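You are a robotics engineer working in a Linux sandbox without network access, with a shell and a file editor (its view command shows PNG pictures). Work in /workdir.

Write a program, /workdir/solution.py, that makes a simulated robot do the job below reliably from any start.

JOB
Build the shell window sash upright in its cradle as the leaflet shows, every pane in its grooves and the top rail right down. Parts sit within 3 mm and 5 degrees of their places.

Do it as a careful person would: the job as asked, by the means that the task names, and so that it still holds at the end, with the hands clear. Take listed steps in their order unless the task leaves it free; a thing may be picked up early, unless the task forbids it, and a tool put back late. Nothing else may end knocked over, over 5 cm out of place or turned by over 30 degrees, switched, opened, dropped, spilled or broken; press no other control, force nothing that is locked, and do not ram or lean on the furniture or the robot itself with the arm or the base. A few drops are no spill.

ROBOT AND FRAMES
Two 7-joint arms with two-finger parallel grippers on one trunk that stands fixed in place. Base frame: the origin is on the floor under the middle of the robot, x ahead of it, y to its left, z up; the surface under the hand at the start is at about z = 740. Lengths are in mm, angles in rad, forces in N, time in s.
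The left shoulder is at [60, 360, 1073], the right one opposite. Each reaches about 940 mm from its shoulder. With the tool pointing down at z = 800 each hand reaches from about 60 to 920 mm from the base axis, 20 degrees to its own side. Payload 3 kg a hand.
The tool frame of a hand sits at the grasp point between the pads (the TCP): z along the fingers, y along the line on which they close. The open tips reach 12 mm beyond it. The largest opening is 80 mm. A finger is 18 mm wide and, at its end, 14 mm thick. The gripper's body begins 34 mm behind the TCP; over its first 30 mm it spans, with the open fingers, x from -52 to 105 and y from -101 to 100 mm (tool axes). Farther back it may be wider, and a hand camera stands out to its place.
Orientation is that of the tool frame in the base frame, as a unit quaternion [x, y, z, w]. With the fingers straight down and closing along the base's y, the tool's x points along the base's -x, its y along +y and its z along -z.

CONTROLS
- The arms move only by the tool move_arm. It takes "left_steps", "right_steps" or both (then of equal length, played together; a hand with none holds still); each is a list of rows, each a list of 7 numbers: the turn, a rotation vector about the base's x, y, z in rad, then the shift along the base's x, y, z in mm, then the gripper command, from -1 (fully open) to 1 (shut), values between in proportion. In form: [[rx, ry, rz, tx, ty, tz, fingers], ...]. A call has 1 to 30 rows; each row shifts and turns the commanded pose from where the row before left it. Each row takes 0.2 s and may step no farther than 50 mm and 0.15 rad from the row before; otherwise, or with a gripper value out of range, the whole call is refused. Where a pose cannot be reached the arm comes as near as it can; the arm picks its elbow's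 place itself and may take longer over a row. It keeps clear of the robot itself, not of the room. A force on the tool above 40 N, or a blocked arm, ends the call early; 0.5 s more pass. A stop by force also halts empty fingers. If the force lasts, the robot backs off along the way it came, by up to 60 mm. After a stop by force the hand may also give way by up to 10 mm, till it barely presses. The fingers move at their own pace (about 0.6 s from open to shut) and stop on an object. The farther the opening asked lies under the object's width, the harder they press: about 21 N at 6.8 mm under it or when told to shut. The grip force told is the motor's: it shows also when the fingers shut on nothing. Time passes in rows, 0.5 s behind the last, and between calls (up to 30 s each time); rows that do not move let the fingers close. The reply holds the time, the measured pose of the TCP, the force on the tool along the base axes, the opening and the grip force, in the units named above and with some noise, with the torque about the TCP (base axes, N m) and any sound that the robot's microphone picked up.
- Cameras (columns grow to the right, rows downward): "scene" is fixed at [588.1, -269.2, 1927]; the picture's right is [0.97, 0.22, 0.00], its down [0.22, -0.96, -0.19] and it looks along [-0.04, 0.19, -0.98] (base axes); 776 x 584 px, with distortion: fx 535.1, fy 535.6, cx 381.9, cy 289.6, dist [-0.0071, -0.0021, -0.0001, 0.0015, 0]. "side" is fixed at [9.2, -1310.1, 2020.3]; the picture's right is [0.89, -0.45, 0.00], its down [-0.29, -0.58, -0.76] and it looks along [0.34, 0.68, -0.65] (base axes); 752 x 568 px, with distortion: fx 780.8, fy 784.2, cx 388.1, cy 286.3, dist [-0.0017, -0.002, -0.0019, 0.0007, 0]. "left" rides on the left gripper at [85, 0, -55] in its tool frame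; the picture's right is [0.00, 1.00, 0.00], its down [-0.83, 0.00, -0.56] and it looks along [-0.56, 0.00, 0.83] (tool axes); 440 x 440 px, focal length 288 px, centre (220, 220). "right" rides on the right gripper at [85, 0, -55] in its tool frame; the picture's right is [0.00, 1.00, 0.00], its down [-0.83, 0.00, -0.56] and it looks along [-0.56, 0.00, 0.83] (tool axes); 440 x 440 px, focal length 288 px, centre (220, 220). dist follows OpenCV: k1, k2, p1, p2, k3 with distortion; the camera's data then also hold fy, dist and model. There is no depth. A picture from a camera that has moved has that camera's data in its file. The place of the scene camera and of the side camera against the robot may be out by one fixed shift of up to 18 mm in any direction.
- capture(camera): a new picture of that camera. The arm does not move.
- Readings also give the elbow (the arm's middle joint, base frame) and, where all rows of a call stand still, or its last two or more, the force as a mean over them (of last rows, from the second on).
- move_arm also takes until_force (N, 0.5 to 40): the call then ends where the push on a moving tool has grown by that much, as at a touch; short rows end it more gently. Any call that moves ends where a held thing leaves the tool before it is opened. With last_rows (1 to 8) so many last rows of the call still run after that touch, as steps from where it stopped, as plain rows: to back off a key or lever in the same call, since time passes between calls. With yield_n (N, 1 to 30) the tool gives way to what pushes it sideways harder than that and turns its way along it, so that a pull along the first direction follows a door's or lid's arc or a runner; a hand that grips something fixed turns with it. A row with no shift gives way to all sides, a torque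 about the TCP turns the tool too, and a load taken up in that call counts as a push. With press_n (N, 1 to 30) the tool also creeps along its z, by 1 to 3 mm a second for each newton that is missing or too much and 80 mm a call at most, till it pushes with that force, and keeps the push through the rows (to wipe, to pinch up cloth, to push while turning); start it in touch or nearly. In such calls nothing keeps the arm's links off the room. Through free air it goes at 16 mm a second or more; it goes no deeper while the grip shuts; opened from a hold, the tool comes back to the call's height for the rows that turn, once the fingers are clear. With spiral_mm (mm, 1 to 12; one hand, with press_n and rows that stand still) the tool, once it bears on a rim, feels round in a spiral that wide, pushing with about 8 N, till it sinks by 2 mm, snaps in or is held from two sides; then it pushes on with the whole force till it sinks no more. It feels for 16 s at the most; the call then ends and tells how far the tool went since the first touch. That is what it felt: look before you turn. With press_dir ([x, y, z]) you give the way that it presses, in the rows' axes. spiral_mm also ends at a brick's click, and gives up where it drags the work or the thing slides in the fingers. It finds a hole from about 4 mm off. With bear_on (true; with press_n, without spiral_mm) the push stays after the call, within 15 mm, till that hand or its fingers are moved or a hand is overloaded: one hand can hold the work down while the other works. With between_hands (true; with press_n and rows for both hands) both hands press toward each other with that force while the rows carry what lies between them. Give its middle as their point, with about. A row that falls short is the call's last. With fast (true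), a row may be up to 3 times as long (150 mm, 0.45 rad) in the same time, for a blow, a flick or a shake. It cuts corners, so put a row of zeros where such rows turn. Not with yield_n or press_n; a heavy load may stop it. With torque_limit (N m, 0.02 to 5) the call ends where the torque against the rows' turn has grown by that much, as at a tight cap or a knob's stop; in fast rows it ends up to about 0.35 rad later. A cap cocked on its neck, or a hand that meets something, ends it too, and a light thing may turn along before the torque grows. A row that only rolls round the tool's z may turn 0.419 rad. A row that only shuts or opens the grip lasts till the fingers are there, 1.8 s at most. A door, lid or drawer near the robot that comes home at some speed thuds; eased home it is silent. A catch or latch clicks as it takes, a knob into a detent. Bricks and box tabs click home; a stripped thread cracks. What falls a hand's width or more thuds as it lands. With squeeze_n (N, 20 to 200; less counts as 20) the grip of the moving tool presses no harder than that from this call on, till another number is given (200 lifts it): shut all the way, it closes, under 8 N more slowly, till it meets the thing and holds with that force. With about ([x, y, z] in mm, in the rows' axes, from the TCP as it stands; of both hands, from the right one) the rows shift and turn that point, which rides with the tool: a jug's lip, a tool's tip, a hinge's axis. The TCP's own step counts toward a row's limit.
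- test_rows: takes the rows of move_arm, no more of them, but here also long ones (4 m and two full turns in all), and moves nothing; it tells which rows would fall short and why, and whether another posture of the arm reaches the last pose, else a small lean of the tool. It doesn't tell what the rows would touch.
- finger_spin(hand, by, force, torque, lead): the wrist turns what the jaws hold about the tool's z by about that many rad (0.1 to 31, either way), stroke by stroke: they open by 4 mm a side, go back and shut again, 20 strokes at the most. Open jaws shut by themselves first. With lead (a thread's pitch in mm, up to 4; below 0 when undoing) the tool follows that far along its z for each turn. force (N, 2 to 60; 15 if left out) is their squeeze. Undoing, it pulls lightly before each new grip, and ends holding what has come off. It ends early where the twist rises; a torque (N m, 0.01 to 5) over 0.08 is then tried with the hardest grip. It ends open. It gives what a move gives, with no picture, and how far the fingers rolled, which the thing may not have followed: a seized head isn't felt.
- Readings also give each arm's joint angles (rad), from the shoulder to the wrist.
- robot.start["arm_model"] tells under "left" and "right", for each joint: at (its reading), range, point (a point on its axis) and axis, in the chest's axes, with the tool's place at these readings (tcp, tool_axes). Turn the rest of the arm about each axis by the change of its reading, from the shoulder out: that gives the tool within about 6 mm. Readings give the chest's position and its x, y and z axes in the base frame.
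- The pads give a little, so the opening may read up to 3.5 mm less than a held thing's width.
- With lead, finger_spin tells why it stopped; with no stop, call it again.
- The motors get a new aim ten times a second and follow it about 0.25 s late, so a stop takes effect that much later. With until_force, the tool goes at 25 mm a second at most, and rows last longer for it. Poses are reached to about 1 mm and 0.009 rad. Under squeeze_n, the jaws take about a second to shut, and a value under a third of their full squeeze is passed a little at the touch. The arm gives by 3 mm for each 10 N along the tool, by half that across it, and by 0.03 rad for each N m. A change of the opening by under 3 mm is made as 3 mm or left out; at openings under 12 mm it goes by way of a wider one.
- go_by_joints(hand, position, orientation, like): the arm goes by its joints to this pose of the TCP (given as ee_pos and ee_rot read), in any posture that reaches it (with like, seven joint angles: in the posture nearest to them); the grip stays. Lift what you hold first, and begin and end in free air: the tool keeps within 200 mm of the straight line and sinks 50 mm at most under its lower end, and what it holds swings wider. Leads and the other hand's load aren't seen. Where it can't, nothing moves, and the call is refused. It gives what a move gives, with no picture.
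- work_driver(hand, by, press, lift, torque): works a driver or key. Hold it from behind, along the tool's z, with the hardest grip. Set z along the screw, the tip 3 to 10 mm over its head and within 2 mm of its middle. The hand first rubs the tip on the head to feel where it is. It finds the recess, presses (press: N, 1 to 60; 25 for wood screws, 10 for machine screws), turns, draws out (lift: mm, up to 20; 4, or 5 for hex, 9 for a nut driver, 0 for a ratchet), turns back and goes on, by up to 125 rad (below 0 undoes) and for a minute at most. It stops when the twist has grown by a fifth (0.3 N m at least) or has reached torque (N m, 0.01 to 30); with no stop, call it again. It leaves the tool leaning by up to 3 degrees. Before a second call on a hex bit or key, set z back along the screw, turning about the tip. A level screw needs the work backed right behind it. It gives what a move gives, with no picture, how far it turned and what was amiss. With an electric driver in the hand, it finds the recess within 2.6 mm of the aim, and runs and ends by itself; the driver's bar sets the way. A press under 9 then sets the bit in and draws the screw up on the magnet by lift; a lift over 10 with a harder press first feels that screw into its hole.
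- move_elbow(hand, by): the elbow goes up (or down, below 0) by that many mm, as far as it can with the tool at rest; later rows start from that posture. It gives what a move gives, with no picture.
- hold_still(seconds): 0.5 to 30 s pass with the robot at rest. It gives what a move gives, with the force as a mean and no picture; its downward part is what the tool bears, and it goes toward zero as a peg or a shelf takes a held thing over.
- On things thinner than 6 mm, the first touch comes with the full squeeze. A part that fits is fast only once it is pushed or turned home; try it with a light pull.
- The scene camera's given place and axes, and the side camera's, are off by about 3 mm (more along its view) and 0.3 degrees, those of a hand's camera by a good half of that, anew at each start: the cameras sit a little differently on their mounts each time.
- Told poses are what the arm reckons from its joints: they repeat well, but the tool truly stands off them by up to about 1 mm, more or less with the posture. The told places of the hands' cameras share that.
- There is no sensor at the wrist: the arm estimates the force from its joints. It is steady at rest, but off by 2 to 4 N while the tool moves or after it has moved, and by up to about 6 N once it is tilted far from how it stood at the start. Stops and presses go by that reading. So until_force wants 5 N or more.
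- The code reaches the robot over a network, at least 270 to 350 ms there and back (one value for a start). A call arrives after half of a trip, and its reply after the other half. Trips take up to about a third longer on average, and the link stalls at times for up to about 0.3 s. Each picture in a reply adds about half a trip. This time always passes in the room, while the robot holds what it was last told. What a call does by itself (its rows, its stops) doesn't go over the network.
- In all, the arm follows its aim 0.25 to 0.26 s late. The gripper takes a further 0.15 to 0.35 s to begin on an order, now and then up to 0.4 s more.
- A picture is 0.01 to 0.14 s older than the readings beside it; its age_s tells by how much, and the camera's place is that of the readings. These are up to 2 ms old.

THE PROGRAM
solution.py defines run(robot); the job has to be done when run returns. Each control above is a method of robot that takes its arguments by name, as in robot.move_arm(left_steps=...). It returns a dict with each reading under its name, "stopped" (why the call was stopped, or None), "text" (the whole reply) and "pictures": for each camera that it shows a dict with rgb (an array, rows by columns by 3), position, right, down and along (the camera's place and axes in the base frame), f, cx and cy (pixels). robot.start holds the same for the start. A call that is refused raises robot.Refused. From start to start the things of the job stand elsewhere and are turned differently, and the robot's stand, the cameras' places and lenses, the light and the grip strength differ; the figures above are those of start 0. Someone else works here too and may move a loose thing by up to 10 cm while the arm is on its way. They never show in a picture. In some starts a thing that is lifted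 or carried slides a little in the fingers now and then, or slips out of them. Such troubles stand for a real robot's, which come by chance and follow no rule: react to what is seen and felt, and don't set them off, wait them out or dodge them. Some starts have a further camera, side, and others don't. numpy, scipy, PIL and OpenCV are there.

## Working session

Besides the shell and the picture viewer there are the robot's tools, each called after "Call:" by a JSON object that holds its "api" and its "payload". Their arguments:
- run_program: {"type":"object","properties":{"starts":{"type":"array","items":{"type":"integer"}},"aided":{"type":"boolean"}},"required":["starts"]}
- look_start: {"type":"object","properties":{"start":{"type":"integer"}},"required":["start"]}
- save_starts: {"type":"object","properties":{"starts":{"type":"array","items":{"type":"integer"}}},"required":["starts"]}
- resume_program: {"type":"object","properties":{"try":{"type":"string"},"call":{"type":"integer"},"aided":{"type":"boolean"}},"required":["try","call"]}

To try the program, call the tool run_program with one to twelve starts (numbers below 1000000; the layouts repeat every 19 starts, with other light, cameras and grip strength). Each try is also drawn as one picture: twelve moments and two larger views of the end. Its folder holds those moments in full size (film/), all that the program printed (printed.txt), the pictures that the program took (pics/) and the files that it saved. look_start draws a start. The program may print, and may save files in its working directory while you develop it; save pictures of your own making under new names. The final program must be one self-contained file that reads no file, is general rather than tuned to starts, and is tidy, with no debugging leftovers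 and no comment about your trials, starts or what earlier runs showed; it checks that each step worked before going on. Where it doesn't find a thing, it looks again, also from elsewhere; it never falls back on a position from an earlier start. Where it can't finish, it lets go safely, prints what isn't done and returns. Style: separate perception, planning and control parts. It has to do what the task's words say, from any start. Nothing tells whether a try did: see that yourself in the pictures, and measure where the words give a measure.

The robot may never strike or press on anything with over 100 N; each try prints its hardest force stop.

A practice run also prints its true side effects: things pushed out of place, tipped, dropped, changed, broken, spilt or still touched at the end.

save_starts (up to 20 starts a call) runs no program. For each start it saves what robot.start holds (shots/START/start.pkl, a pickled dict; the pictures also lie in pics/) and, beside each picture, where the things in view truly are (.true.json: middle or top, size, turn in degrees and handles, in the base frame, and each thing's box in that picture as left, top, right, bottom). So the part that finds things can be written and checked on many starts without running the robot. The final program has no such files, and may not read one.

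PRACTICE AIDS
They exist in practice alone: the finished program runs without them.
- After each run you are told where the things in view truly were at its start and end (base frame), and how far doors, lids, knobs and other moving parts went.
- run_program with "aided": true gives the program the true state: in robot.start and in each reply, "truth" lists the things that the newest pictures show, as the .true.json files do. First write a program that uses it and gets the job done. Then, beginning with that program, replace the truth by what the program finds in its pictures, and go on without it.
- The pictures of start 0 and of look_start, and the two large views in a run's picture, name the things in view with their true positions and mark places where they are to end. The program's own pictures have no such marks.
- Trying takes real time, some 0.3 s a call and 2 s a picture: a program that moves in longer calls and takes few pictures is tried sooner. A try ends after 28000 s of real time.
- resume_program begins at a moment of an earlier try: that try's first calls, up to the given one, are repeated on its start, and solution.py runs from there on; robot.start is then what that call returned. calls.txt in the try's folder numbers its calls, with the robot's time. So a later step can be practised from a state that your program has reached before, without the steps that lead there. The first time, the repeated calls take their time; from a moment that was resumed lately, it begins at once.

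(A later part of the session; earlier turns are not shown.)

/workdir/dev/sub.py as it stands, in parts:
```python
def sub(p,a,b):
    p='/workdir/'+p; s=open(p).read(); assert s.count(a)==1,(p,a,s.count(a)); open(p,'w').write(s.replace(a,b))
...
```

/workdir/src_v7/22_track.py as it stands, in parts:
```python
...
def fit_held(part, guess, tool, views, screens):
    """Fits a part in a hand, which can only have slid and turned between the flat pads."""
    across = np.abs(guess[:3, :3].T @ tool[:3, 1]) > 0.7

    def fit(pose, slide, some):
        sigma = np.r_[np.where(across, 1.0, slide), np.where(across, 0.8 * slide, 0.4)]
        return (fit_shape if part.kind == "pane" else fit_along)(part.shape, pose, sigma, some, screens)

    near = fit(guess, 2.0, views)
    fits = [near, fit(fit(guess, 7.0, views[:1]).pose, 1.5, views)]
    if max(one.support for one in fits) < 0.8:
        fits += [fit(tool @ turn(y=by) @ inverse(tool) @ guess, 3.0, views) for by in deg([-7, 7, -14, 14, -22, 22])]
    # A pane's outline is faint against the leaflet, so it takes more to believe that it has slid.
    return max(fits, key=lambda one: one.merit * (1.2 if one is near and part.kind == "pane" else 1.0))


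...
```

```bash
cd /workdir; cat src/40_hand.py; cat dev/resume.py; cat dev/hook.py; cat dev/sub.py
```

```text
# =============================================================================
# Control: the hands
# =============================================================================

class Setback(Exception):
    """A move or a check did not work out."""


class Slip(Setback):
    """A part left the hand."""


class Jam(Setback):
    """A part did not go into its place."""


class Hand:
    """Moves one hand, and knows what it holds."""

    def __init__(self, robot, side, readings):
        self.robot, self.side, self.readings = robot, side, readings
        self.arm = Arm(robot.start, side)
        self.mount = camera_mount(robot.start["pictures"][side], self.width)
        self.aim, self.opening = self.pose, 80.0
        self.part = self.in_hand = None

    @property
    def pose(self):
        pose = shift(*self.readings[self.side + "_ee_pos"])
        pose[:3, :3] = Rotation.from_quat(self.readings[self.side + "_ee_rot"]).as_matrix()
        return pose

    @property
    def joints(self):
        return np.array(self.readings[self.side + "_joint angles"])

    @property
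    def width(self):
        return self.readings[self.side + "_grip_width"]

    @property
    def parked(self):
        return norm((self.pose - self.arm.rest)[:3, 3]) < 10

    @property
    def drift(self):
        """How far the arm has strayed from its elbow-up posture."""
        joints = self.arm.posture(self.pose)
        return 0.0 if joints is None else np.abs(joints - self.joints).max()

    def bodies(self):
        """The hand and its load as (shape, pose in the tool frame)."""
        hand = [(hand_shape(round(max(self.width, self.opening))), np.eye(4))]
        return hand + ([(self.part.shape, self.in_hand)] if self.part else [])

    def look(self):
        picture = self.robot.capture(camera=self.side)["pictures"][self.side]
        return View(picture, self.mount, self.width)

    def row_to(self, pose):
        """The row that brings the aim to the pose, in the figures that the robot takes."""
        spin, step = rotvec(pose @ inverse(self.aim)).round(4), (pose - self.aim)[:3, 3].round(1)
        self.aim = moved_to(turn(*spin) @ self.aim, *(self.aim[:3, 3] + step))
        return spin.tolist() + step.tolist() + [1 - self.opening / 40]

    def follow(self, poses, **options):
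        """Runs through the poses.  Returns why it ended early, or None."""
        for first in range(0, len(poses), 30):
            rows = [self.row_to(pose) for pose in poses[first:first + 30]]
            try:
                reply = self.robot.move_arm(**{self.side + "_steps": rows}, **options)
            except self.robot.Refused as refusal:
                self.aim = self.pose
                raise Setback(f"a move was refused: {refusal}") from None
            self.readings.update(reply)
            trouble = reply["stopped"] or ("out of reach" if "out of reach" in reply["text"] else None)
            trust = 1.0 if trouble else 0.0 if options else 0.25
            self.aim = self.aim @ twist(trust * difference(self.aim, self.pose))
            if self.part and self.width < (0.3 if self.part.kind == "pane" else 8.0):
                kind, self.part = self.part.kind, None
                raise Slip(f"the {kind} slipped out of the {self.side} hand")
            if trouble:
                return trouble
        return None

    def move(self, poses):
        trouble = self.follow(poses)
        if trouble:
            raise Setback(f"the {self.side} arm was stopped: {trouble}")

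    def go(self, pose, step=20.0):
        self.move(line(self.aim, pose, step))

    def feel(self, poses, force):
        """Goes slowly through the poses, but stops at a touch.  Returns how far short of the last it is."""
        self.follow([pose for a, b in chain([self.aim] + poses) for pose in line(a, b, 5.0, 0.03)], until_force=force)
        return norm((self.pose - poses[-1])[:3, 3])

    def touch(self, pose, force):
        """Feels its way to a pose, the last bit at a creep.  The force is an estimate, so a touch counts when
        it is felt twice in one place."""
        short = np.inf
        for _ in range(6):
            before, short = short, self.feel(line(self.aim, pose, 2.0)[-5:], force)
            if min(short, before - short) < 2:
                break
        return short

    def wipe(self, pose, force, step):
        """Goes level to over or under the pose, bearing down on what the fingertips rest on."""
        self.follow(line(self.aim, moved_to(pose, z=self.aim[2, 3]), step), press_n=force, press_dir=[0, 0, -1])
        self.aim = self.pose

    def set_fingers(self, opening):
        self.opening = opening
        self.follow([self.aim])

    def straighten(self):
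        """Brings the elbow back up."""
        pose = self.pose
        try:
            self.readings.update(self.robot.go_by_joints(
                hand=self.side, position=pose[:3, 3].tolist(), like=self.arm.posture(pose).tolist(),
                orientation=Rotation.from_matrix(pose[:3, :3]).as_quat().tolist()))
        except self.robot.Refused:
            self.readings.update(self.robot.move_elbow(hand=self.side, by=300))
        self.aim = self.pose


class Hands:
    """Takes the two hands about, clear of the things and of each other."""

    def __init__(self, robot):
        readings = dict(robot.start)
        self.both = {side: Hand(robot, side, readings) for side in SIDES}
        self.world = None

    def __getitem__(self, side):
        return self.both[side]

    def __iter__(self):
        return iter(self.both.values())

    def other(self, hand):
        return self.both[other_side(hand.side)]

    def room(self, hand, things=True):
        other, world = self.other(hand), self.world
        bounds = (world.wall, world.end) if world else (1000.0, np.inf)
        return Room(world.things() if world and things else [], *bounds, (other.arm, other.joints))

    def route(self, hand, *stops):
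        lane = self.world.lane if self.world else 450.0
        return find_route(hand.arm, hand.joints, hand.aim, stops, self.room(hand), hand.bodies(), lane)

    def travel(self, hand, *stops):
        """Goes to the first stop, fit to go on to the others.  The other hand makes way where it is near or
        no route is clear; failing that, this one starts from its rest."""
        room = self.room(hand, things=False)
        postures = [joints for joints in map(hand.arm.posture, stops) if joints is not None]
        gaps = [room.gap(hand_shape(80), pose, table=False) for pose in stops]
        if min(gaps + [room.arm_gap(hand.arm.balls(joints)) - 20 for joints in postures]) < 30:
            self.park(self.other(hand))
        poses = self.route(hand, *stops)
        for one in (self.other(hand), hand, self.other(hand)):
            if poses is None and self.park(one):
                poses = self.route(hand, *stops)
        if poses is None:
            raise Setback(f"no clear route for the {hand.side} hand")
        hand.move(poses)

    def park(self, hand):
        """Brings a hand to its rest, elbow up.  Tells whether there was a route."""
        poses = [] if hand.parked else self.route(hand, hand.arm.rest)
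        if poses is None:
            return False
        hand.move(poses)
        if hand.drift > 0.25:
            hand.straighten()
        return True

    def look(self, hand):
        view, other = hand.look(), self.other(hand)
        view.screens.append((hand_shape(round(other.width)), other.pose))
        return view

    def look_at(self, hand, target, stances):
        """A picture of the target from the first (distance, yaw, slope) that the hand can get to, or None."""
        room, tries = self.room(hand), 0
        hand.opening = 80.0
        for distance, yaw, slope in stances:
            pose = viewpoint(np.array(target, float), distance, deg(yaw), deg(slope))
            joints = hand.arm.posture(pose)
            within_reach = hand.arm.slack(joints) > 0.1
            if within_reach and min(room.gap(hand_shape(80), pose), room.arm_gap(hand.arm.balls(joints))) > 30:
                poses, tries = self.route(hand, pose), tries + 1
                if poses:
                    hand.move(poses)
                    return self.look(hand)
                if tries == 3:
                    self.park(hand)
                if tries == 8:
                    break
        return None
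"""resume.py RUN N [stop]: build solution.py to go on from the state logged at call N of RUN."""
from ev import *
import base64,zlib,os
E=events(sys.argv[1]); st=[e[2] for e in E if e[1]=='state' and e[0]==int(sys.argv[2])][0]
start=E[0][2]; st['start']={k:v for k,v in start.items() if k not in('truth',)}
st['start']['pictures']={k:{**v,'rgb':v['rgb'][:8,:8]} for k,v in start['pictures'].items() if k in('left','right')}
open('/tmp/extra.py','w').write(f"_STATE=_pk.loads(_zl.decompress(_b64.b64decode({base64.b64encode(zlib.compress(pickle.dumps(st)))!r})))\n"+(f"_STOP={sys.argv[3]!r}\n" if len(sys.argv)>3 else '')+(open(sys.argv[4]).read() if len(sys.argv)>4 else ''))
os.system('/workdir/mk.sh /tmp/extra.py')


# ---- development logging ----
import pickle as _pk, time as _time, traceback as _tb, inspect as _insp, base64 as _b64, zlib as _zl
_plain_run = run
_LOG = open('log.txt', 'w'); _EV = open('events.pkl', 'wb'); _N = [0]; _T = [0.0]; _TRUTH = [None]; _W0 = _time.time(); _STATE = None; _STOP = None
np.set_printoptions(precision=1, suppress=True, linewidth=220)
def _log(*a):
    print(f'[{_N[0]} t{_T[0]:.0f}]', *a, file=_LOG, flush=True)
def _ev(*a):
    _pk.dump((_N[0],) + a, _EV); _EV.flush()
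class _Done(Exception): pass
_print = print
def print(*a, **k):
    _print(*a, **k)
    if not k: _print(f'[{_N[0]} t{_T[0]:.0f}] PRINT', *a, file=_LOG, flush=True)
class _Robot:
    def __init__(s, r):
        s.r = r; s.start = r.start; s.Refused = r.Refused
        if _STATE: s.start = {**_STATE['start'], **{k: v for k, v in r.start.items() if k != 'pictures'}}; _N[0] = _STATE['n']
        _ev('start', s.start)
    def __getattr__(s, name):
        def call(**k):
            _N[0] += 1
            try: r = getattr(s.r, name)(**k)
            except s.Refused as e: _log('REFUSED', name, e); raise
            _T[0] = r.get('time', _T[0]); _ev('call', name, k, r)
            if r.get('truth'): _TRUTH[0] = r['truth']
            extra = [l[:110] for l in r['text'].split('\n') if not l.startswith(('left_', 'right_', 'time', 'chest', 'left joints', 'right joints', 'taken', 'truth', 'hardest press')) and 'stops so far' not in l]
            if name != 'capture' and (r.get('stopped') or extra): _log(name, {a: b for a, b in k.items() if 'steps' not in a and a not in ('like', 'position', 'orientation')}, '|'.join(extra)[:300])
            return r
        return call
def _truth(kind, p):
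    near = [x for x in (_TRUTH[0] or []) if kind in x['name'] and norm(np.array(x['centre']) - p) < 25]
    return f" truth-fit {np.array(near[0]['centre']) - p}" if near else ''
_fit = fit_shape
def fit_shape(shape, guess, sigma, views, screens=(), search=True):
    f = _fit(shape, guess, sigma, views, screens, search)
    kind = next((k for k, v in SHAPES.items() if v is shape), 'sash'); who = _insp.stack(0); who = next(x.function for x in who[1:] if x.function not in ('fit_along', 'refit', 'fit_rack', '<listcomp>', '<genexpr>', 'rolled', 'fit'))
    if len(views) <= 2 and who not in ('fit_lying', 'find_rack', 'find_fixtures', 'take_stock', 'find_panes', 'find_table_end'):
        d = difference(guess, f.pose)
        _log(' fit', who, kind, f'v{len(views)} {f.support:.2f}/{f.crosswise:.2f}/{f.clarity:.2f}/{f.count}', (f.pose - guess)[:3, 3], np.degrees(guess[:3, :3] @ d[3:]), _truth(kind, f.pose[:3, 3]))
        _ev('fit', who, kind, guess, f.pose, [v.pose for v in views], f.support)
    return f
def _wrap(cls, name, before=None, after=None):
    g = getattr(cls, name)
    def f(self, *a, **k):
        if before: before(self, *a, **k)
        try: r = g(self, *a, **k)
        except Setback as e:
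            if not getattr(e, 'seen', 0): e.seen = 1; _log('SETBACK', e)
            raise
        if after: after(self, r, *a, **k)
        return r
    setattr(cls, name, f)
def _state(s):
    w = s.world
    return dict(n=_N[0], fixtures={k: t.pose for k, t in w.fixtures.items()}, loose=[(t.kind, t.pose) for t in w.loose], built=[p.name for p in w.built],
                end=w.end, hands={h.side: (h.mount, h.aim, h.opening) for h in s.hands})
def _way(s, w):
    what = w.place.name if w.place else f'{"drag" if w.drags else "aside"} {w.part.kind} to {w.goal[:3, 3]}'
    _log('==', what, w.side, 'from', w.part.centre, f'tilt {np.degrees(np.arccos(min(1, -w.take[2, 2]))):.0f} cost {w.cost:.1f} lift {w.lift} open {w.opening} cpu {_time.process_time():.0f} wall {_time.time() - _W0:.0f}')
    _ev('state', _state(s))
    if _STOP and _STOP in what: raise _Done
def _restore(s, r, robot):
    if _STATE:
        places = {p.name: p for step in s.steps for p in step}
        w = s.hands.world = World({k: Thing(k, p) for k, p in _STATE['fixtures'].items()}, [Thing(*x) for x in _STATE['loose']], end=_STATE.get('end', np.inf))
        for n in _STATE['built']: w.built[places[n]] = Thing(places[n].kind, w.goal(places[n]))
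        for h in s.hands:
            h.mount, h.aim, h.opening = _STATE['hands'][h.side]
            if h.aim is None: h.aim = h.pose
_survey = Lookout.survey
Lookout.survey = lambda s: None if _STATE else _survey(s)
def _stock(s, r, *a):
    _log('stock', ' '.join(f'{t.kind}{t.centre.round()}' + ('' if t.kind not in STOCK or t.lies_flat and t.pose[2, 2] > .9 else f'p{np.degrees(np.arcsin(t.pose[2, 0])):.0f}r{np.degrees(roll_of(t.pose)):.0f}') for t in s.world.things() if t.kind not in ('pane', 'margin', 'leaflet', 'cradle') and t not in s.world.built.values()), 'missing', s.missing())
_wrap(Builder, '__init__', None, _restore)
_wrap(Builder, 'attempt', _way)
_wrap(Builder, 'press', lambda s, p, h: _log('PRESS', p.name, h))
_wrap(Lookout, 'take_stock', None, _stock)
_wrap(Lookout, 'height', None, lambda s, r, h, p: _log(' height', p.name, r if r is None else round(r, 1)))
_wrap(Lookout, 'watch', None, lambda s, r, h, p, *a: _log(' watch', r and (r.eye, np.degrees(np.arctan2(r.pose[1, 2], r.pose[0, 2])).round())))
_wrap(Hand, 'feel', None, lambda s, r, p, f: _log(' feel', f, (s.pose - p[-1])[:3, 3], np.degrees(rotvec(s.pose @ inverse(p[-1]))), 'F', s.readings[s.side + '_ft_force']))
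_wrap(Hand, 'set_fingers', None, lambda s, r, o: o or _log(' fingers', s.width, s.readings[s.side + '_grip_force']))
def run(robot):
    try: _plain_run(_Robot(robot))
    except _Done: pass
    except Exception: _log(_tb.format_exc()); print(_tb.format_exc()[-600:])
    _log('end wall', round(_time.time() - _W0))
def sub(p,a,b):
    p='/workdir/'+p; s=open(p).read(); assert s.count(a)==1,(p,a,s.count(a)); open(p,'w').write(s.replace(a,b))
def between(p,a,b,new):
    p='/workdir/'+p; s=open(p).read(); i=s.index(a); j=s.index(b,i) if b else len(s); open(p,'w').write(s[:i]+new+s[j:])
```

```bash
cd /workdir/dev; cat > e.py <<'EOF'
from sub import *
sub('src/22_track.py','''    across = np.abs(guess[:3, :3].T @ tool[:3, 1]) > 0.7

    def fit(pose, slide, some):
        sigma = np.r_[np.where(across, 1.0, slide), np.where(across, 0.8 * slide, 0.4)]
        return (fit_shape if part.kind == "pane" else fit_along)(part.shape, pose, sigma, some, screens)

    near = fit(guess, 2.0, views)
    fits = [near, fit(fit(guess, 7.0, views[:1]).pose, 1.5, views)]
''','''    across, pane = np.abs(guess[:3, :3].T @ tool[:3, 1]) > 0.7, part.kind == "pane"

    def fit(pose, slide, some):
        sigma = np.r_[np.where(across, 1.0, slide), np.where(across, 0.8 * slide, 0.4)]
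        return (fit_shape if pane else fit_along)(part.shape, pose, sigma, some, screens)

    near = fit(guess, 2.0, views)
    fits = [near, fit(fit(guess, 7.0, views if pane else views[:1]).pose, 1.5, views)]
''')
sub('src/22_track.py','''(1.2 if one is near and part.kind == "pane" else 1.0)''','''(1.2 if pane and one is near else 1.0)''')
EOF
python e.py && python resume.py 037_start106 413; cat ../src/20_fit.py; grep -v 'until_force\| sash v\|fit inspect' ../runs/038_start106/log.txt | cut -c1-200 | head -70
```

```text
2489 solution.py

# =============================================================================
# Perception: pictures and the fitting of shapes to their edges
# =============================================================================

CAMERA_IN_TOOL = shift(85, 0, -55) @ turn(y=-np.arctan2(0.5607, 0.828)) @ turn(z=np.pi / 2)


class View:
    """A picture, the pose of its camera, and what stands in front of the lens.  Edges that are also in its
    backdrop, a picture from the same spot with the thing in question moved, don't count."""

    def __init__(self, picture, mount=np.eye(4), opening=None):
        told = np.eye(4)
        told[:3] = np.column_stack([picture[key] for key in ("right", "down", "along", "position")])
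        told[:3, :3] = Rotation.from_matrix(told[:3, :3]).as_matrix()
        self.pose = told @ mount
        self.tool = told @ inverse(CAMERA_IN_TOOL)
        self.focal = np.array([picture["f"], picture.get("fy", picture["f"])])
        self.centre = np.array([picture["cx"], picture["cy"]]) - 0.5
        self.rgb = picture["rgb"].astype(np.float32)
        self.smooth, self.backdrop = cv2.GaussianBlur(self.rgb, (0, 0), 0.6), None
        self.size = np.array(self.rgb.shape[1::-1])
        self.screens = [] if opening is None else [(fingers_shape(round(opening)), self.tool)]

    @property
    def eye(self):
        return self.pose[:3, 3]

    def move(self, correction):
        """Corrects the camera's pose, and with it that of the hand that bears it."""
        self.screens = [(shape, correction @ pose if pose is self.tool else pose) for shape, pose in self.screens]
        self.pose, self.tool = correction @ self.pose, correction @ self.tool

    def project(self, points):
        local = apply(inverse(self.pose), points)
        return local[..., :2] / np.maximum(local[..., 2:], 1.0) * self.focal + self.centre

    def rays(self, pixels):
        flat = (np.asarray(pixels, float) - self.centre) / self.focal
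        return np.concatenate([flat, np.ones_like(flat[..., :1])], -1) @ self.pose[:3, :3].T

    def on_level(self, pixels, z):
        rays = self.rays(pixels)
        return self.eye + rays * ((z - self.eye[2]) / np.minimum(rays[..., 2:], -1e-3))

    def sees(self, points, screens=(), border=3):
        """Which points are in the picture and behind none of the (shape, pose) screens."""
        pixels = self.project(points)
        seen = ((pixels > border) & (pixels < self.size - 1 - border)).all(1)
        seen &= (points - self.eye) @ self.pose[:3, 2] > 10
        for shape, pose in list(screens) + self.screens:
            if seen.any():
                back = inverse(pose)
                seen[seen] = ~shape.hides(apply(back, self.eye), apply(back, points[seen]))
        return seen

    def clear(self, screens=()):
        """An image that is 0 on the screens and along the border, and rises to 1 off them."""
        mask = np.ones(self.rgb.shape[:2], np.uint8)
        for shape, pose in list(screens) + self.screens:
            for solid in shape.solids:
                solid = apply(pose, solid)
                if ((solid - self.eye) @ self.pose[:3, 2]).max() > 10:
                    outline = np.clip(self.project(solid), -20000, 20000).astype(np.int32)
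                    cv2.fillConvexPoly(mask, cv2.convexHull(outline), 0)
        mask[[0, -1]] = mask[:, [0, -1]] = 0
        return np.clip((cv2.distanceTransform(mask, cv2.DIST_L2, 3) - 3) / 20, 0, 1)

    def sample(self, image, pixels):
        pixels = pixels.astype(np.float32)
        return cv2.remap(image, pixels[..., 0], pixels[..., 1], cv2.INTER_LINEAR, borderMode=cv2.BORDER_REPLICATE)


class Probes:
    """Short scans across the edges that a shape at a pose should show in a view."""

    STEP = 0.5

    def __init__(self, shape, pose, view, screens, reach):
        points = apply(pose, shape.points)
        keep = np.flatnonzero(view.sees(points, [(shape, pose)] + list(screens)))
        pixels = view.project(points[keep])
        along = view.project(points[keep] + 0.2 * shape.tangents[keep] @ pose[:3, :3].T) - pixels
        along /= norm(along, axis=1, keepdims=True) + 1e-9
        normals = along[:, ::-1] * (1, -1)
        chosen = self.uncrowded(pixels, normals)
        self.local, self.pixels, self.normals = shape.points[keep][chosen], pixels[chosen], normals[chosen]
        self.count = len(chosen)
        self.offsets = np.arange(-reach, reach + 0.01, self.STEP)
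        self.slopes = np.zeros((self.count, 6))
        self.strength = np.zeros((self.count, len(self.offsets)), np.float32)
        if self.count:
            for axis, size in enumerate((0.1, 0.1, 0.1, 0.001, 0.001, 0.001)):
                moved = view.project(apply(pose @ twist(np.eye(6)[axis] * size), self.local))
                self.slopes[:, axis] = ((moved - self.pixels) * self.normals).sum(1) / size
            self.strength = self.scan(view, view.smooth, along[chosen])
            if view.backdrop is not None:
                behind = cv2.dilate(self.scan(view, view.backdrop, along[chosen]), np.ones((1, 5), np.uint8))
                self.strength *= self.strength > 1.3 * behind

    @staticmethod
    def uncrowded(pixels, normals):
        """Spread out probes that have no second edge running close beside them."""
        if not len(pixels):
            return np.zeros(0, int)
        first, second = cKDTree(pixels).query_pairs(3.0, output_type="ndarray").T
        gap = np.abs(((pixels[first] - pixels[second]) * normals[first]).sum(1))
        close = (gap > 0.8) & (gap < 2.2) & (np.abs((normals[first] * normals[second]).sum(1)) > 0.9)
        free = np.setdiff1d(np.arange(len(pixels)), np.r_[first[close], second[close]])
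        return free[np.unique((pixels[free] / 2.5).astype(int), axis=0, return_index=True)[1]]

    def scan(self, view, image, along):
        """The relative change of colour across the edge, at each offset."""
        steps = np.arange(-2, len(self.offsets) + 2) * self.STEP + self.offsets[0]
        line = self.pixels[:, None] + steps[:, None] * self.normals[:, None]
        colour = sum(view.sample(image, line + side * along[:, None]) for side in (-1.2, 0, 1.2)) / 3
        change = norm(colour[:, 3:-1] - colour[:, 1:-3], axis=2)
        return change / (0.25 * cv2.blur(colour.mean(2), (9, 1))[:, 2:-2] + 25)


class Fit:
    """Where a shape was found, and how well the pictures bear that out.

    count      the number of probes
    support    the share of them that lie on an edge
    crosswise  the same for the edges that run across the shape's length
    clarity    the support with faint edges counting less
    """

    def __init__(self, pose, count=0, support=0.0, crosswise=0.0, clarity=0.0):
        self.pose, self.count, self.support, self.crosswise, self.clarity = pose, count, support, crosswise, clarity

    @property
    def merit(self):
        return self.support * self.count ** 0.3

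    def good(self, support=0.55, count=25):
        return self.support >= support and self.count >= count and self.crosswise > 0.4


def edge_peaks(strength):
    """Edge candidates along the scans: their weights and their sub-step offsets."""
    left, middle, right = strength[:, :-2], strength[:, 1:-1], strength[:, 2:]
    nearby = cv2.dilate(strength, np.ones((1, 11), np.uint8))[:, 1:-1]
    peak = (middle > left) & (middle >= right) & (middle > 0.055) & (middle > 0.4 * nearby)
    weight = np.where(peak, middle / (middle + 0.12), 0).astype(np.float32)
    fraction = np.where(peak, 0.5 * (left - right) / np.minimum(left - 2 * middle + right, -1e-6), 0)
    return np.pad(weight, ((0, 0), (1, 1))), np.pad(fraction, ((0, 0), (1, 1)))


def best_shift(slopes, weight, sigma):
    """Searches, coarse to fine, for the change of pose that puts most probes on edges."""
    rng = np.random.default_rng(0)
    some = rng.permutation(len(slopes))[:400]
    slopes, weight = slopes[some], weight[some]
    middle, rows = weight.shape[1] // 2, np.arange(len(some))
    pixel = 1 / (np.sqrt((slopes ** 2).mean(0)) + 1e-6)
    tries = np.vstack([np.zeros(6), rng.normal(size=(3000, 6)) * sigma * 1.3])
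    for blur in (2.5, 1.6, 1.0, 0.7):
        taps = np.exp(-0.5 * (np.arange(-12, 13) * Probes.STEP / blur) ** 2)
        padded = np.pad(weight, ((0, 0), (12, 12)))
        field = np.max([tap * padded[:, k:k + weight.shape[1]] for k, tap in enumerate(taps)], axis=0)
        index = np.clip(np.rint(tries @ slopes.T / Probes.STEP).astype(int) + middle, 0, 2 * middle)
        score = field[rows, index].mean(1) - 0.002 * ((tries / (sigma + 1e-9)) ** 2).sum(1)
        best = tries[np.argsort(-score)[:60]]
        jitter = rng.normal(size=(1200, 6)) * np.minimum(0.5 * sigma, 0.5 * blur * pixel)
        tries = np.vstack([best, np.repeat(best, 20, axis=0) + jitter])
    return best[0]


def match_edges(probes):
    """The offset of the nearest edge at each probe, and its weight (0 for none)."""
    weight, fraction = edge_peaks(np.vstack([p.strength for p in probes]))
    offsets = probes[0].offsets
    pick = (weight * np.exp(-0.5 * (offsets / 1.3) ** 2)).argmax(1)
    rows = np.arange(len(pick))
    return offsets[pick] + fraction[rows, pick] * Probes.STEP, weight[rows, pick]


def fit_shape(shape, guess, sigma, views, screens=(), search=True):
    """Fits a shape to edges.  sigma: how far off the guess may be, in its own axes (mm, degrees)."""
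    sigma = np.r_[sigma[:3], deg(sigma[3:])].astype(float)

    def probe(pose, reach):
        return [Probes(shape, pose, view, screens, reach) for view in views]

    pose = guess
    probes = probe(pose, 3)
    if sum(p.count for p in probes) < 8:
        return Fit(guess)
    if search:
        swing = np.sqrt(((np.vstack([p.slopes for p in probes]) * sigma) ** 2).sum(1))
        probes = probe(pose, int(np.clip(3 * np.percentile(swing, 90), 4, 45)))
        weight = edge_peaks(np.vstack([p.strength for p in probes]))[0]
        pose = pose @ twist(best_shift(np.vstack([p.slopes for p in probes]), weight, sigma))
    prior = np.diag(1 / (sigma + 1e-6) ** 2)
    for scale in (1.2, 0.8, 0.6, 0.5, 0.5):
        probes = probe(pose, 4)
        slopes = np.vstack([p.slopes for p in probes])
        if len(slopes) < 8:
            return Fit(guess)
        miss, weight = match_edges(probes)
        trust = 0.5 * weight / (1 + (miss / scale) ** 2) ** 2
        normal = slopes.T @ (slopes * trust[:, None]) + prior
        pose = pose @ twist(np.linalg.solve(normal, slopes.T @ (trust * miss) - prior @ difference(guess, pose)))
    miss, lengthwise = np.where(weight > 0, np.abs(miss), np.inf), np.abs(slopes[:, 0])
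    across = (miss < np.maximum(0.9, 1.5 * lengthwise))[lengthwise > 0.3 * norm(slopes[:, :3], axis=1)]
    on_edge = miss < 0.9
    return Fit(pose, len(miss), on_edge.mean(), (across.sum() + 2) / (len(across) + 3), np.mean(on_edge * weight ** 2))


def fit_along(shape, guess, sigma, views, screens):
    """Fits a wooden part.  Its long edges match wherever it is slid along itself, so in doubt that is tried."""
    fit = fit_shape(shape, guess, sigma, views, screens)
    if fit.support > 0.5 and fit.crosswise < 0.75:
        slid = [fit_shape(shape, fit.pose @ shift(x), np.r_[3, np.minimum(sigma[1:], 1)], views, screens)
                for by in np.arange(8, 0.5 * shape.high[0], 8) for x in (by, -by)]
        best = max(slid, key=lambda one: one.support + 0.3 * one.crosswise)
        if best.support > fit.support + 0.03 and best.crosswise > max(fit.crosswise + 0.15, 0.7):
            return best
    return fit
[413 t0] == upper pane 4 left from [399.9 558.  740. ] tilt 90 cost 0.8 lift 0.0 open 26 cpu 3 wall 2534
[416 t1130]  feel 9 [-0.1 -0.2 -1.9] [-0.2  0.2  0.1] F [5.1, -1.7, 0.9]
[417 t1131]  fingers 0.8 36.0
[421 t1143]  watch (array([ 227.5, -212.2, 1190.1]), np.float64(8.0))
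[422 t1143]  fit fit_held pane v1 0.48/0.56/0.21/52 [ 0.  -0.4 -0.4] [-0.2 -0.  -0. ]  truth-fit [-1.7 -1.3 -9.6]
[422 t1143]  fit fit_held pane v1 0.68/0.59/0.48/56 [ -0.1  -5.6 -12.3] [-0.4  0.   0. ]  truth-fit [-1.5  4.   2.3]
[422 t1143]  fit fit_held pane v1 0.69/0.66/0.49/55 [-0.1 -0.1 -0.1] [-0.  0.  0.]  truth-fit [-1.5  4.   2.4]
[422 t1143]  fit fit_held pane v1 0.24/0.33/0.11/50 [-0.  -1.3 -0.2] [0.1 0.  0. ]  truth-fit [-1.7  3.  -9.9]
[422 t1143]  fit fit_held pane v1 0.19/0.33/0.06/53 [-0.1 -3.3 -1.8] [-0.1  0.   0. ]  truth-fit [-1.6 -1.6 -8.4]
[422 t1143]  fit fit_held pane v1 0.33/0.37/0.12/57 [-0.  -0.3 -0.3] [ 0.3  0.  -0. ]  truth-fit [ -1.7   5.1 -10.5]
[422 t1143]  fit fit_held pane v1 0.44/0.57/0.17/52 [-0.3  3.6 -3. ] [0.2 0.  0. ]  truth-fit [ -1.4 -11.8  -7.8]
[422 t1143]  fit fit_held pane v1 0.25/0.29/0.09/60 [ 0.  -2.6 -0.1] [ 0.3  0.  -0. ]  truth-fit [ -1.8  11.  -11.9]
[422 t1143]  fit fit_held pane v1 0.43/0.52/0.16/54 [-0.3  4.3 -2.6] [0.1 0.  0. ]  truth-fit [ -1.4 -16.1  -9.4]
[425 t1148]  fit fit_held pane v2 0.28/0.42/0.16/107 [ 0.  -0.6 -0.3] [ 0. -0. -0.]  truth-fit [-1.7 -1.  -8.7]
[425 t1148]  fit fit_held pane v1 0.23/0.39/0.16/52 [-0.1  0.5 -4.5] [-1.4 -0.  -0. ]  truth-fit [-1.6 -2.1 -4.5]
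[425 t1148]  fit fit_held pane v2 0.30/0.56/0.17/108 [-0.1 -0.7 -0.5] [ 0.1  0.  -0. ]  truth-fit [-1.6 -1.4 -4. ]
[425 t1148]  fit fit_held pane v2 0.18/0.27/0.11/110 [-0.2  3.1 -1.7] [1. 0. 0.]  truth-fit [-1.5 -1.4 -7.4]
[425 t1148]  fit fit_held pane v2 0.21/0.25/0.13/117 [-0.3 -3.1 -6.6] [ 1.3  0.  -0. ]  truth-fit [-1.3 -1.8 -2.6]
[425 t1148]  fit fit_held pane v2 0.17/0.22/0.11/115 [-0.3  2.5 -4.9] [ 0.4  0.  -0. ]  truth-fit [-1.4  2.3 -4.9]
[425 t1148]  fit fit_held pane v2 0.10/0.13/0.03/108 [-0.1  2.3 -1. ] [-0.2 -0.  -0. ]  truth-fit [ -1.6 -10.5  -8.8]
[425 t1148]  fit fit_held pane v2 0.09/0.10/0.03/120 [-0.1  0.8 -1.4] [ 0.4  0.  -0. ]  truth-fit [-1.7  7.6 -9.6]
[425 t1148]  fit fit_held pane v2 0.16/0.15/0.06/114 [-0.1 -0.1 -1.8] [ 0.3 -0.  -0. ]  truth-fit [ -1.6 -11.7  -9.2]
[427 t1150]  watch (array([ 227.6, -211.8, 1190. ]), np.float64(8.0))
[428 t1150]  fit fit_held pane v1 0.46/0.66/0.24/52 [-0.1 -0.2 -0.7] [ 0. -0. -0.]  truth-fit [-2.  -2.1 -9.5]
[428 t1150]  fit fit_held pane v1 0.75/0.64/0.53/56 [ -0.2  -6.1 -12.5] [-0.8  0.   0. ]  truth-fit [-1.8  3.8  2.3]
[428 t1150]  fit fit_held pane v1 0.75/0.61/0.53/56 [-0.1 -0.  -0.2] [-0.  0.  0.]  truth-fit [-1.7  3.9  2.5]
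[428 t1150]  fit fit_held pane v1 0.23/0.38/0.15/53 [-0.1 -1.9 -2.3] [ 0.7 -0.  -0. ]  truth-fit [-1.9  2.9 -8.1]
[428 t1150]  fit fit_held pane v1 0.32/0.42/0.14/56 [-0.3 -4.3 -5.3] [ 0.4  0.  -0. ]  truth-fit [-1.7 -1.2 -5.1]
[428 t1150]  fit fit_held pane v1 0.30/0.38/0.14/60 [-0.2 -1.6 -3.4] [ 0.2  0.  -0. ]  truth-fit [-1.8  5.9 -7.6]
[428 t1150]  fit fit_held pane v1 0.40/0.45/0.19/53 [-0.3  3.  -3.5] [ 0.1  0.  -0. ]  truth-fit [ -1.7 -11.8  -7.5]
[428 t1150]  fit fit_held pane v1 0.43/0.46/0.15/61 [ 0.  -3.4 -0. ] [ 0.5  0.  -0. ]  truth-fit [ -2.1  11.3 -12.2]
[428 t1150]  fit fit_held pane v1 0.47/0.55/0.22/53 [0.1 2.7 2.6] [0.2 0.  0. ]  truth-fit [ -2.  -15.1 -14.7]
[431 t1154]  fit fit_held pane v2 0.25/0.38/0.15/106 [-0.1 -0.3 -0.5] [ 0.2 -0.  -0. ]  truth-fit [-1.9 -1.9 -8.7]
[431 t1154]  fit fit_held pane v1 0.31/0.45/0.19/51 [-0.  -0.7 -4.3] [ 0.7  0.  -0. ]  truth-fit [-2.  -1.5 -4.9]
[431 t1154]  fit fit_held pane v2 0.27/0.48/0.17/110 [-0.3  0.2 -1.4] [ 0.4 -0.  -0. ]  truth-fit [-1.6 -1.7 -3.5]
[431 t1154]  fit fit_held pane v2 0.19/0.30/0.11/108 [-0.3  3.6 -4.3] [ 0.9 -0.  -0. ]  truth-fit [-1.7 -2.5 -5.1]
[431 t1154]  fit fit_held pane v2 0.18/0.24/0.12/117 [-0.3 -2.4 -5.9] [ 1. -0. -0.]  truth-fit [-1.7 -3.2 -3.5]
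[431 t1154]  fit fit_held pane v2 0.19/0.20/0.11/118 [-0.3  2.9 -4.6] [ 0.3  0.  -0. ]  truth-fit [-1.7  1.4 -5.4]
[431 t1154]  fit fit_held pane v2 0.20/0.23/0.10/119 [-0.2 -0.1 -3.7] [ 1. -0. -0.]  truth-fit [-1.8 -8.7 -6.3]
[431 t1154]  fit fit_held pane v2 0.11/0.16/0.05/120 [-0.2  0.5 -4.1] [ 0.4  0.  -0. ]  truth-fit [-1.8  7.4 -7.1]
[431 t1154]  fit fit_held pane v2 0.18/0.15/0.10/116 [-0.1 -1.9 -2.1] [ 0.5  0.  -0. ]  truth-fit [ -1.9 -10.4  -9.1]
[433 t1158]  watch (array([ 371.8, -351.5, 1083.7]), np.float64(42.0))
[434 t1158]  fit fit_held pane v1 0.55/0.73/0.32/84 [-0.1  0.2  1.1] [0. 0. 0.]  truth-fit [ -2.2  -2.2 -10.8]
[434 t1158]  fit fit_held pane v1 0.77/0.76/0.50/84 [ -0.4  -0.1 -10.2] [-0.2  0.1  0.1]  truth-fit [-1.9 -2.   0.5]
[434 t1158]  fit fit_held pane v1 0.76/0.77/0.50/84 [-0.2 -0.1  0.1] [-0.   0.   0.1]  truth-fit [-1.6 -1.9  0.4]
[434 t1158]  fit fit_held pane v1 0.48/0.65/0.26/81 [-0.3  3.2  0.1] [ 1.6  0.  -0. ]  truth-fit [ -2.  -2. -10.]
[434 t1158]  fit fit_held pane v1 0.45/0.65/0.26/83 [-0.1 -1.9 -7.5] [-0.8 -0.  -0. ]  truth-fit [-2.1 -3.5 -2.4]
[434 t1158]  fit fit_held pane v1 0.41/0.54/0.20/87 [-0.6  6.4 -2.1] [ 1.3 -0.  -0. ]  truth-fit [-1.6 -1.9 -8.4]
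[434 t1158]  fit fit_held pane v1 0.45/0.65/0.25/86 [ 0.3 -3.4  1. ] [0.6 0.  0. ]  truth-fit [ -2.5  -5.2 -11.5]
[434 t1158]  fit fit_held pane v1 0.38/0.48/0.19/91 [-0.6  4.1 -5.1] [ 0.4 -0.  -0. ]  truth-fit [-1.7  4.  -6.6]
[434 t1158]  fit fit_held pane v1 0.52/0.76/0.22/84 [-0.1  1.6  1.1] [ 1.2  0.  -0. ]  truth-fit [ -2.1 -13.8 -12.7]
[437 t1163]  fit fit_held pane v2 0.44/0.57/0.26/166 [-0.3  1.1  1.3] [-0.3  0.   0.1]  truth-fit [ -1.9  -3.2 -11. ]
[437 t1163]  fit fit_held pane v1 0.55/0.46/0.36/82 [ -0.3   0.9 -10. ] [-0.5  0.1  0. ]  truth-fit [-1.9 -3.   0.3]
[437 t1163]  fit fit_held pane v2 0.68/0.64/0.44/166 [-0.3 -0.   0.2] [-0.1  0.1  0. ]  truth-fit [-1.7 -2.9  0.1]
[437 t1163]  fit fit_held pane v2 0.37/0.53/0.23/171 [-0.4  4.1  0.4] [ 3.2  0.1 -0. ]  truth-fit [ -1.8  -2.9 -10.3]
[437 t1163]  fit fit_held pane v2 0.59/0.54/0.38/166 [-0.3 -1.9 -9.9] [-5.5 -0.   0. ]  truth-fit [-1.9 -3.5 -0. ]
[437 t1163]  fit fit_held pane v2 0.28/0.34/0.14/174 [-0.6  5.6 -2.4] [ 1.6  0.  -0. ]  truth-fit [-1.6 -1.2 -8.1]
[437 t1163]  fit fit_held pane v2 0.27/0.37/0.15/162 [-0.1 -1.2 -5.5] [ 0.6 -0.  -0. ]  truth-fit [-2.1 -7.4 -5. ]
[437 t1163]  fit fit_held pane v2 0.15/0.15/0.08/177 [-0.5  4.  -4.6] [ 2.1 -0.  -0. ]  truth-fit [-1.7  4.  -7.1]
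[437 t1163]  fit fit_held pane v2 0.17/0.29/0.09/169 [ 0.4 -4.  -0.7] [-0.6  0.  -0. ]  truth-fit [ -2.6  -8.2 -10.9]
[438 t1169]  feel 12 [-0.2  0.3  0.5] [-0.3 -0.  -0.2] F [2.8, -0.1, 2.2]
[441 t1172]  height upper pane 4 0.0
[441 t1172] == top rail right from [339.   57.2 754. ] tilt 0 cost 0.0 lift 0.0 open 52 cpu 11 wall 2681
[444 t1187]  fit find_again rail v1 0.99/0.97/0.85/551 [ 0.1 -1.   0.7] [ 0.  -0.  -0.5]  truth-fit [-1.2 -0.2 -0.7]
[446 t1191]  feel 9 [-0.3  0.4  0.2] [ 0.  -0.2 -0.2] F [2.0, 0.0, 0.7]
[447 t1194]  fingers 25.8 35.7
[450 t1203]  watch (array([ 270.2,  -48.5, 1033.6]), np.float64(0.0))
[451 t1203]  fit fit_held rail v1 0.99/0.96/0.63/159 [ 0.2  0.5 -1.7] [-0.5 -0.   0. ]  truth-fit [-0.9 -1.  -0.6]
[451 t1203]  fit fit_held rail v1 0.99/0.96/0.64/158 [ 0.3  0.6 -1.7] [-0.5 -0.  -0. ]  truth-fit [-1.  -1.1 -0.5]
[451 t1203]  fit fit_held rail v1 0.99/0.96/0.64/159 [ 0.1  0.  -0. ] [ 0.  0. -0.]  truth-fit [-1.1 -1.1 -0.5]
```

Call:
{"api": "resume_program", "payload": {"try": "037_start106", "call": 413, "aided": true}}

```text
start 106: the program ran to its end; ended at 1213 s after 34 calls; force stops 0; side effects: none; picture: runs/039_start106/film.png
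truly, at the start (base frame, mm): sash rail middle [499.0, -13.0, 754.0], turned -86.0 degrees; sash rail middle [678.0, -63.0, 754.0], turned -98.0 degrees; sash stile middle [509.0, -390.0, 753.0], turned -94.0 degrees; sash mullion middle [613.0, -390.0, 748.0], turned -90.0 degrees; sash mullion middle [765.0, -476.0, 748.0], turned -58.0 degrees; sash mullion middle [365.0, -293.0, 748.0], turned -107.0 degrees; sash stile middle [568.0, -354.0, 753.0], turned -86.0 degrees; shell pane middle [526.0, 342.0, 779.0], turned -93.0 degrees; shell pane middle [520.0, 254.0, 779.0], turned -93.0 degrees; shell pane middle [582.0, 339.0, 779.0], turned -93.0 degrees; shell pane middle [576.0, 251.0, 779.0], turned -93.0 degrees; shell pane middle [638.0, 335.0, 779.0], turned -93.0 degrees; shell pane middle [632.0, 248.0, 779.0], turned -93.0 degrees; shell pane middle [693.0, 332.0, 779.0], turned -93.0 degrees; shell pane middle [688.0, 244.0, 779.0], turned -93.0 degrees; short bar middle [780.0, 165.0, 747.0], turned -109.0 degrees
truly, at the end (base frame, mm): sash rail middle [583.0, -49.0, 930.0], turned -90.0 degrees; sash rail middle [583.0, -50.0, 769.0], turned -90.0 degrees; sash stile middle [583.0, 108.0, 850.0], turned -89.0 degrees; sash mullion middle [583.0, -126.0, 850.0], turned 88.0 degrees; sash mullion middle [583.0, -50.0, 849.0], turned -20.0 degrees; sash mullion middle [583.0, 26.0, 849.0], turned -76.0 degrees; sash stile middle [583.0, -207.0, 850.0], turned -90.0 degrees; shell pane middle [582.0, -12.0, 812.0], turned -90.0 degrees; shell pane middle [583.0, 65.0, 812.0], turned -90.0 degrees; shell pane middle [584.0, -163.0, 812.0], turned -90.0 degrees; shell pane middle [583.0, -87.0, 812.0], turned -90.0 degrees; shell pane middle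 [583.0, -11.0, 885.0], turned -90.0 degrees; shell pane middle [584.0, 65.0, 885.0], turned -90.0 degrees; shell pane middle [583.0, -87.0, 885.0], turned -90.0 degrees; shell pane middle [582.0, -164.0, 885.0], turned 163.0 degrees; short bar middle [583.0, -12.0, 849.0], turned -90.0 degrees
The sash is built.
```

```bash
cd /workdir; grep -v 'until_force\| sash v\|fit inspect' runs/039_start106/log.txt | cut -c1-170 | grep -v 'pane v1' | head -50
```

```text
[413 t0] == upper pane 4 left from [399.9 558.  740. ] tilt 90 cost 0.8 lift 0.0 open 26 cpu 1 wall 2
[416 t1129]  feel 9 [-0.8 -0.3 -1.4] [-0.2  0.3  0.1] F [5.5, -2.0, 0.8]
[417 t1130]  fingers 0.8 35.7
[421 t1142]  watch (array([ 227.9, -211.1, 1189.7]), np.float64(8.0))
[425 t1147]  fit fit_held pane v2 0.71/0.61/0.52/106 [-0.4 -0.8 -2.6] [ 0.3  0.  -0. ]  truth-fit [-1.7 -1.   0.8]
[425 t1147]  fit fit_held pane v2 0.69/0.60/0.50/106 [-0.  -0.9 -3. ] [0.5 0.  0. ]  truth-fit [-2.  -1.   1.1]
[425 t1147]  fit fit_held pane v2 0.69/0.59/0.50/107 [-0.  0. -0.] [0. 0. 0.]  truth-fit [-2.  -1.   1.1]
[425 t1147]  fit fit_held pane v2 0.58/0.39/0.43/106 [-0.2  1.9 -3.1] [ 3.5  0.  -0. ]  truth-fit [-1.8 -0.4  1. ]
[425 t1147]  fit fit_held pane v2 0.63/0.56/0.46/105 [-0.1 -4.1 -2.5] [-3.5  0.   0. ]  truth-fit [-2.  -1.1  0.5]
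[425 t1147]  fit fit_held pane v2 0.26/0.24/0.18/117 [-0.4  2.8 -6. ] [ 0.2  0.  -0. ]  truth-fit [-1.7  1.8  3.3]
[425 t1147]  fit fit_held pane v2 0.21/0.24/0.12/117 [-0.  -5.4 -1.6] [-0.9  0.  -0. ]  truth-fit [-2.1 -3.  -1. ]
[425 t1147]  fit fit_held pane v2 0.20/0.19/0.11/130 [-0.3  0.8 -4.9] [0.1 0.  0. ]  truth-fit [-1.8  7.4  1.1]
[425 t1147]  fit fit_held pane v2 0.18/0.20/0.11/116 [ 0.1 -4.6  1.1] [-0.2  0.   0. ]  truth-fit [-2.2 -7.4 -4.8]
[426 t1153]  feel 12 [ 0.1 -0.5 -0.1] [-0.   0.3 -0.1] F [-1.6, 0.4, 2.7]
[429 t1156]  height upper pane 4 0.0
[429 t1156] == top rail right from [339.   57.2 754. ] tilt 0 cost 0.0 lift 0.0 open 52 cpu 4 wall 117
[434 t1177]  fit find_again rail v1 1.00/0.97/0.86/551 [-0.1 -1.   0.8] [ 0.   0.  -0.5]  truth-fit [-0.9 -0.2 -0.8]
[436 t1182]  feel 9 [0.4 0.4 0.7] [-0.   0.3 -0.2] F [1.6, 0.3, 0.8]
[437 t1184]  fingers 25.8 36.2
[440 t1193]  watch (array([ 270.3,  -48.1, 1033.5]), np.float64(0.0))
[441 t1193]  fit fit_held rail v1 0.96/0.96/0.61/157 [ 0.3  0.7 -1.9] [-0.3 -0.   0. ]  truth-fit [-0.7 -1.1 -0.6]
[441 t1193]  fit fit_held rail v1 0.96/0.96/0.61/158 [ 0.3  0.8 -2. ] [-0.3 -0.  -0. ]  truth-fit [-0.8 -1.3 -0.5]
[441 t1193]  fit fit_held rail v1 0.96/0.96/0.61/158 [ 0.2  0.  -0. ] [ 0. -0. -0.]  truth-fit [-0.9 -1.3 -0.5]
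[442 t1198]  feel 12 [0.3 0.3 1.8] [-0.1 -0.3 -0.1] F [1.7, 0.4, 3.8]
[445 t1202]  fit height_by_edges rail v1 0.87/0.91/0.61/373 [0.2 0.1 0.2] [0.1 0.  0. ]  truth-fit [-0.6 -0.7  0. ]
[445 t1202]  height top rail 0.3
[447 t1213] PRINT The sash is built.
[447 t1213] end wall 268
```

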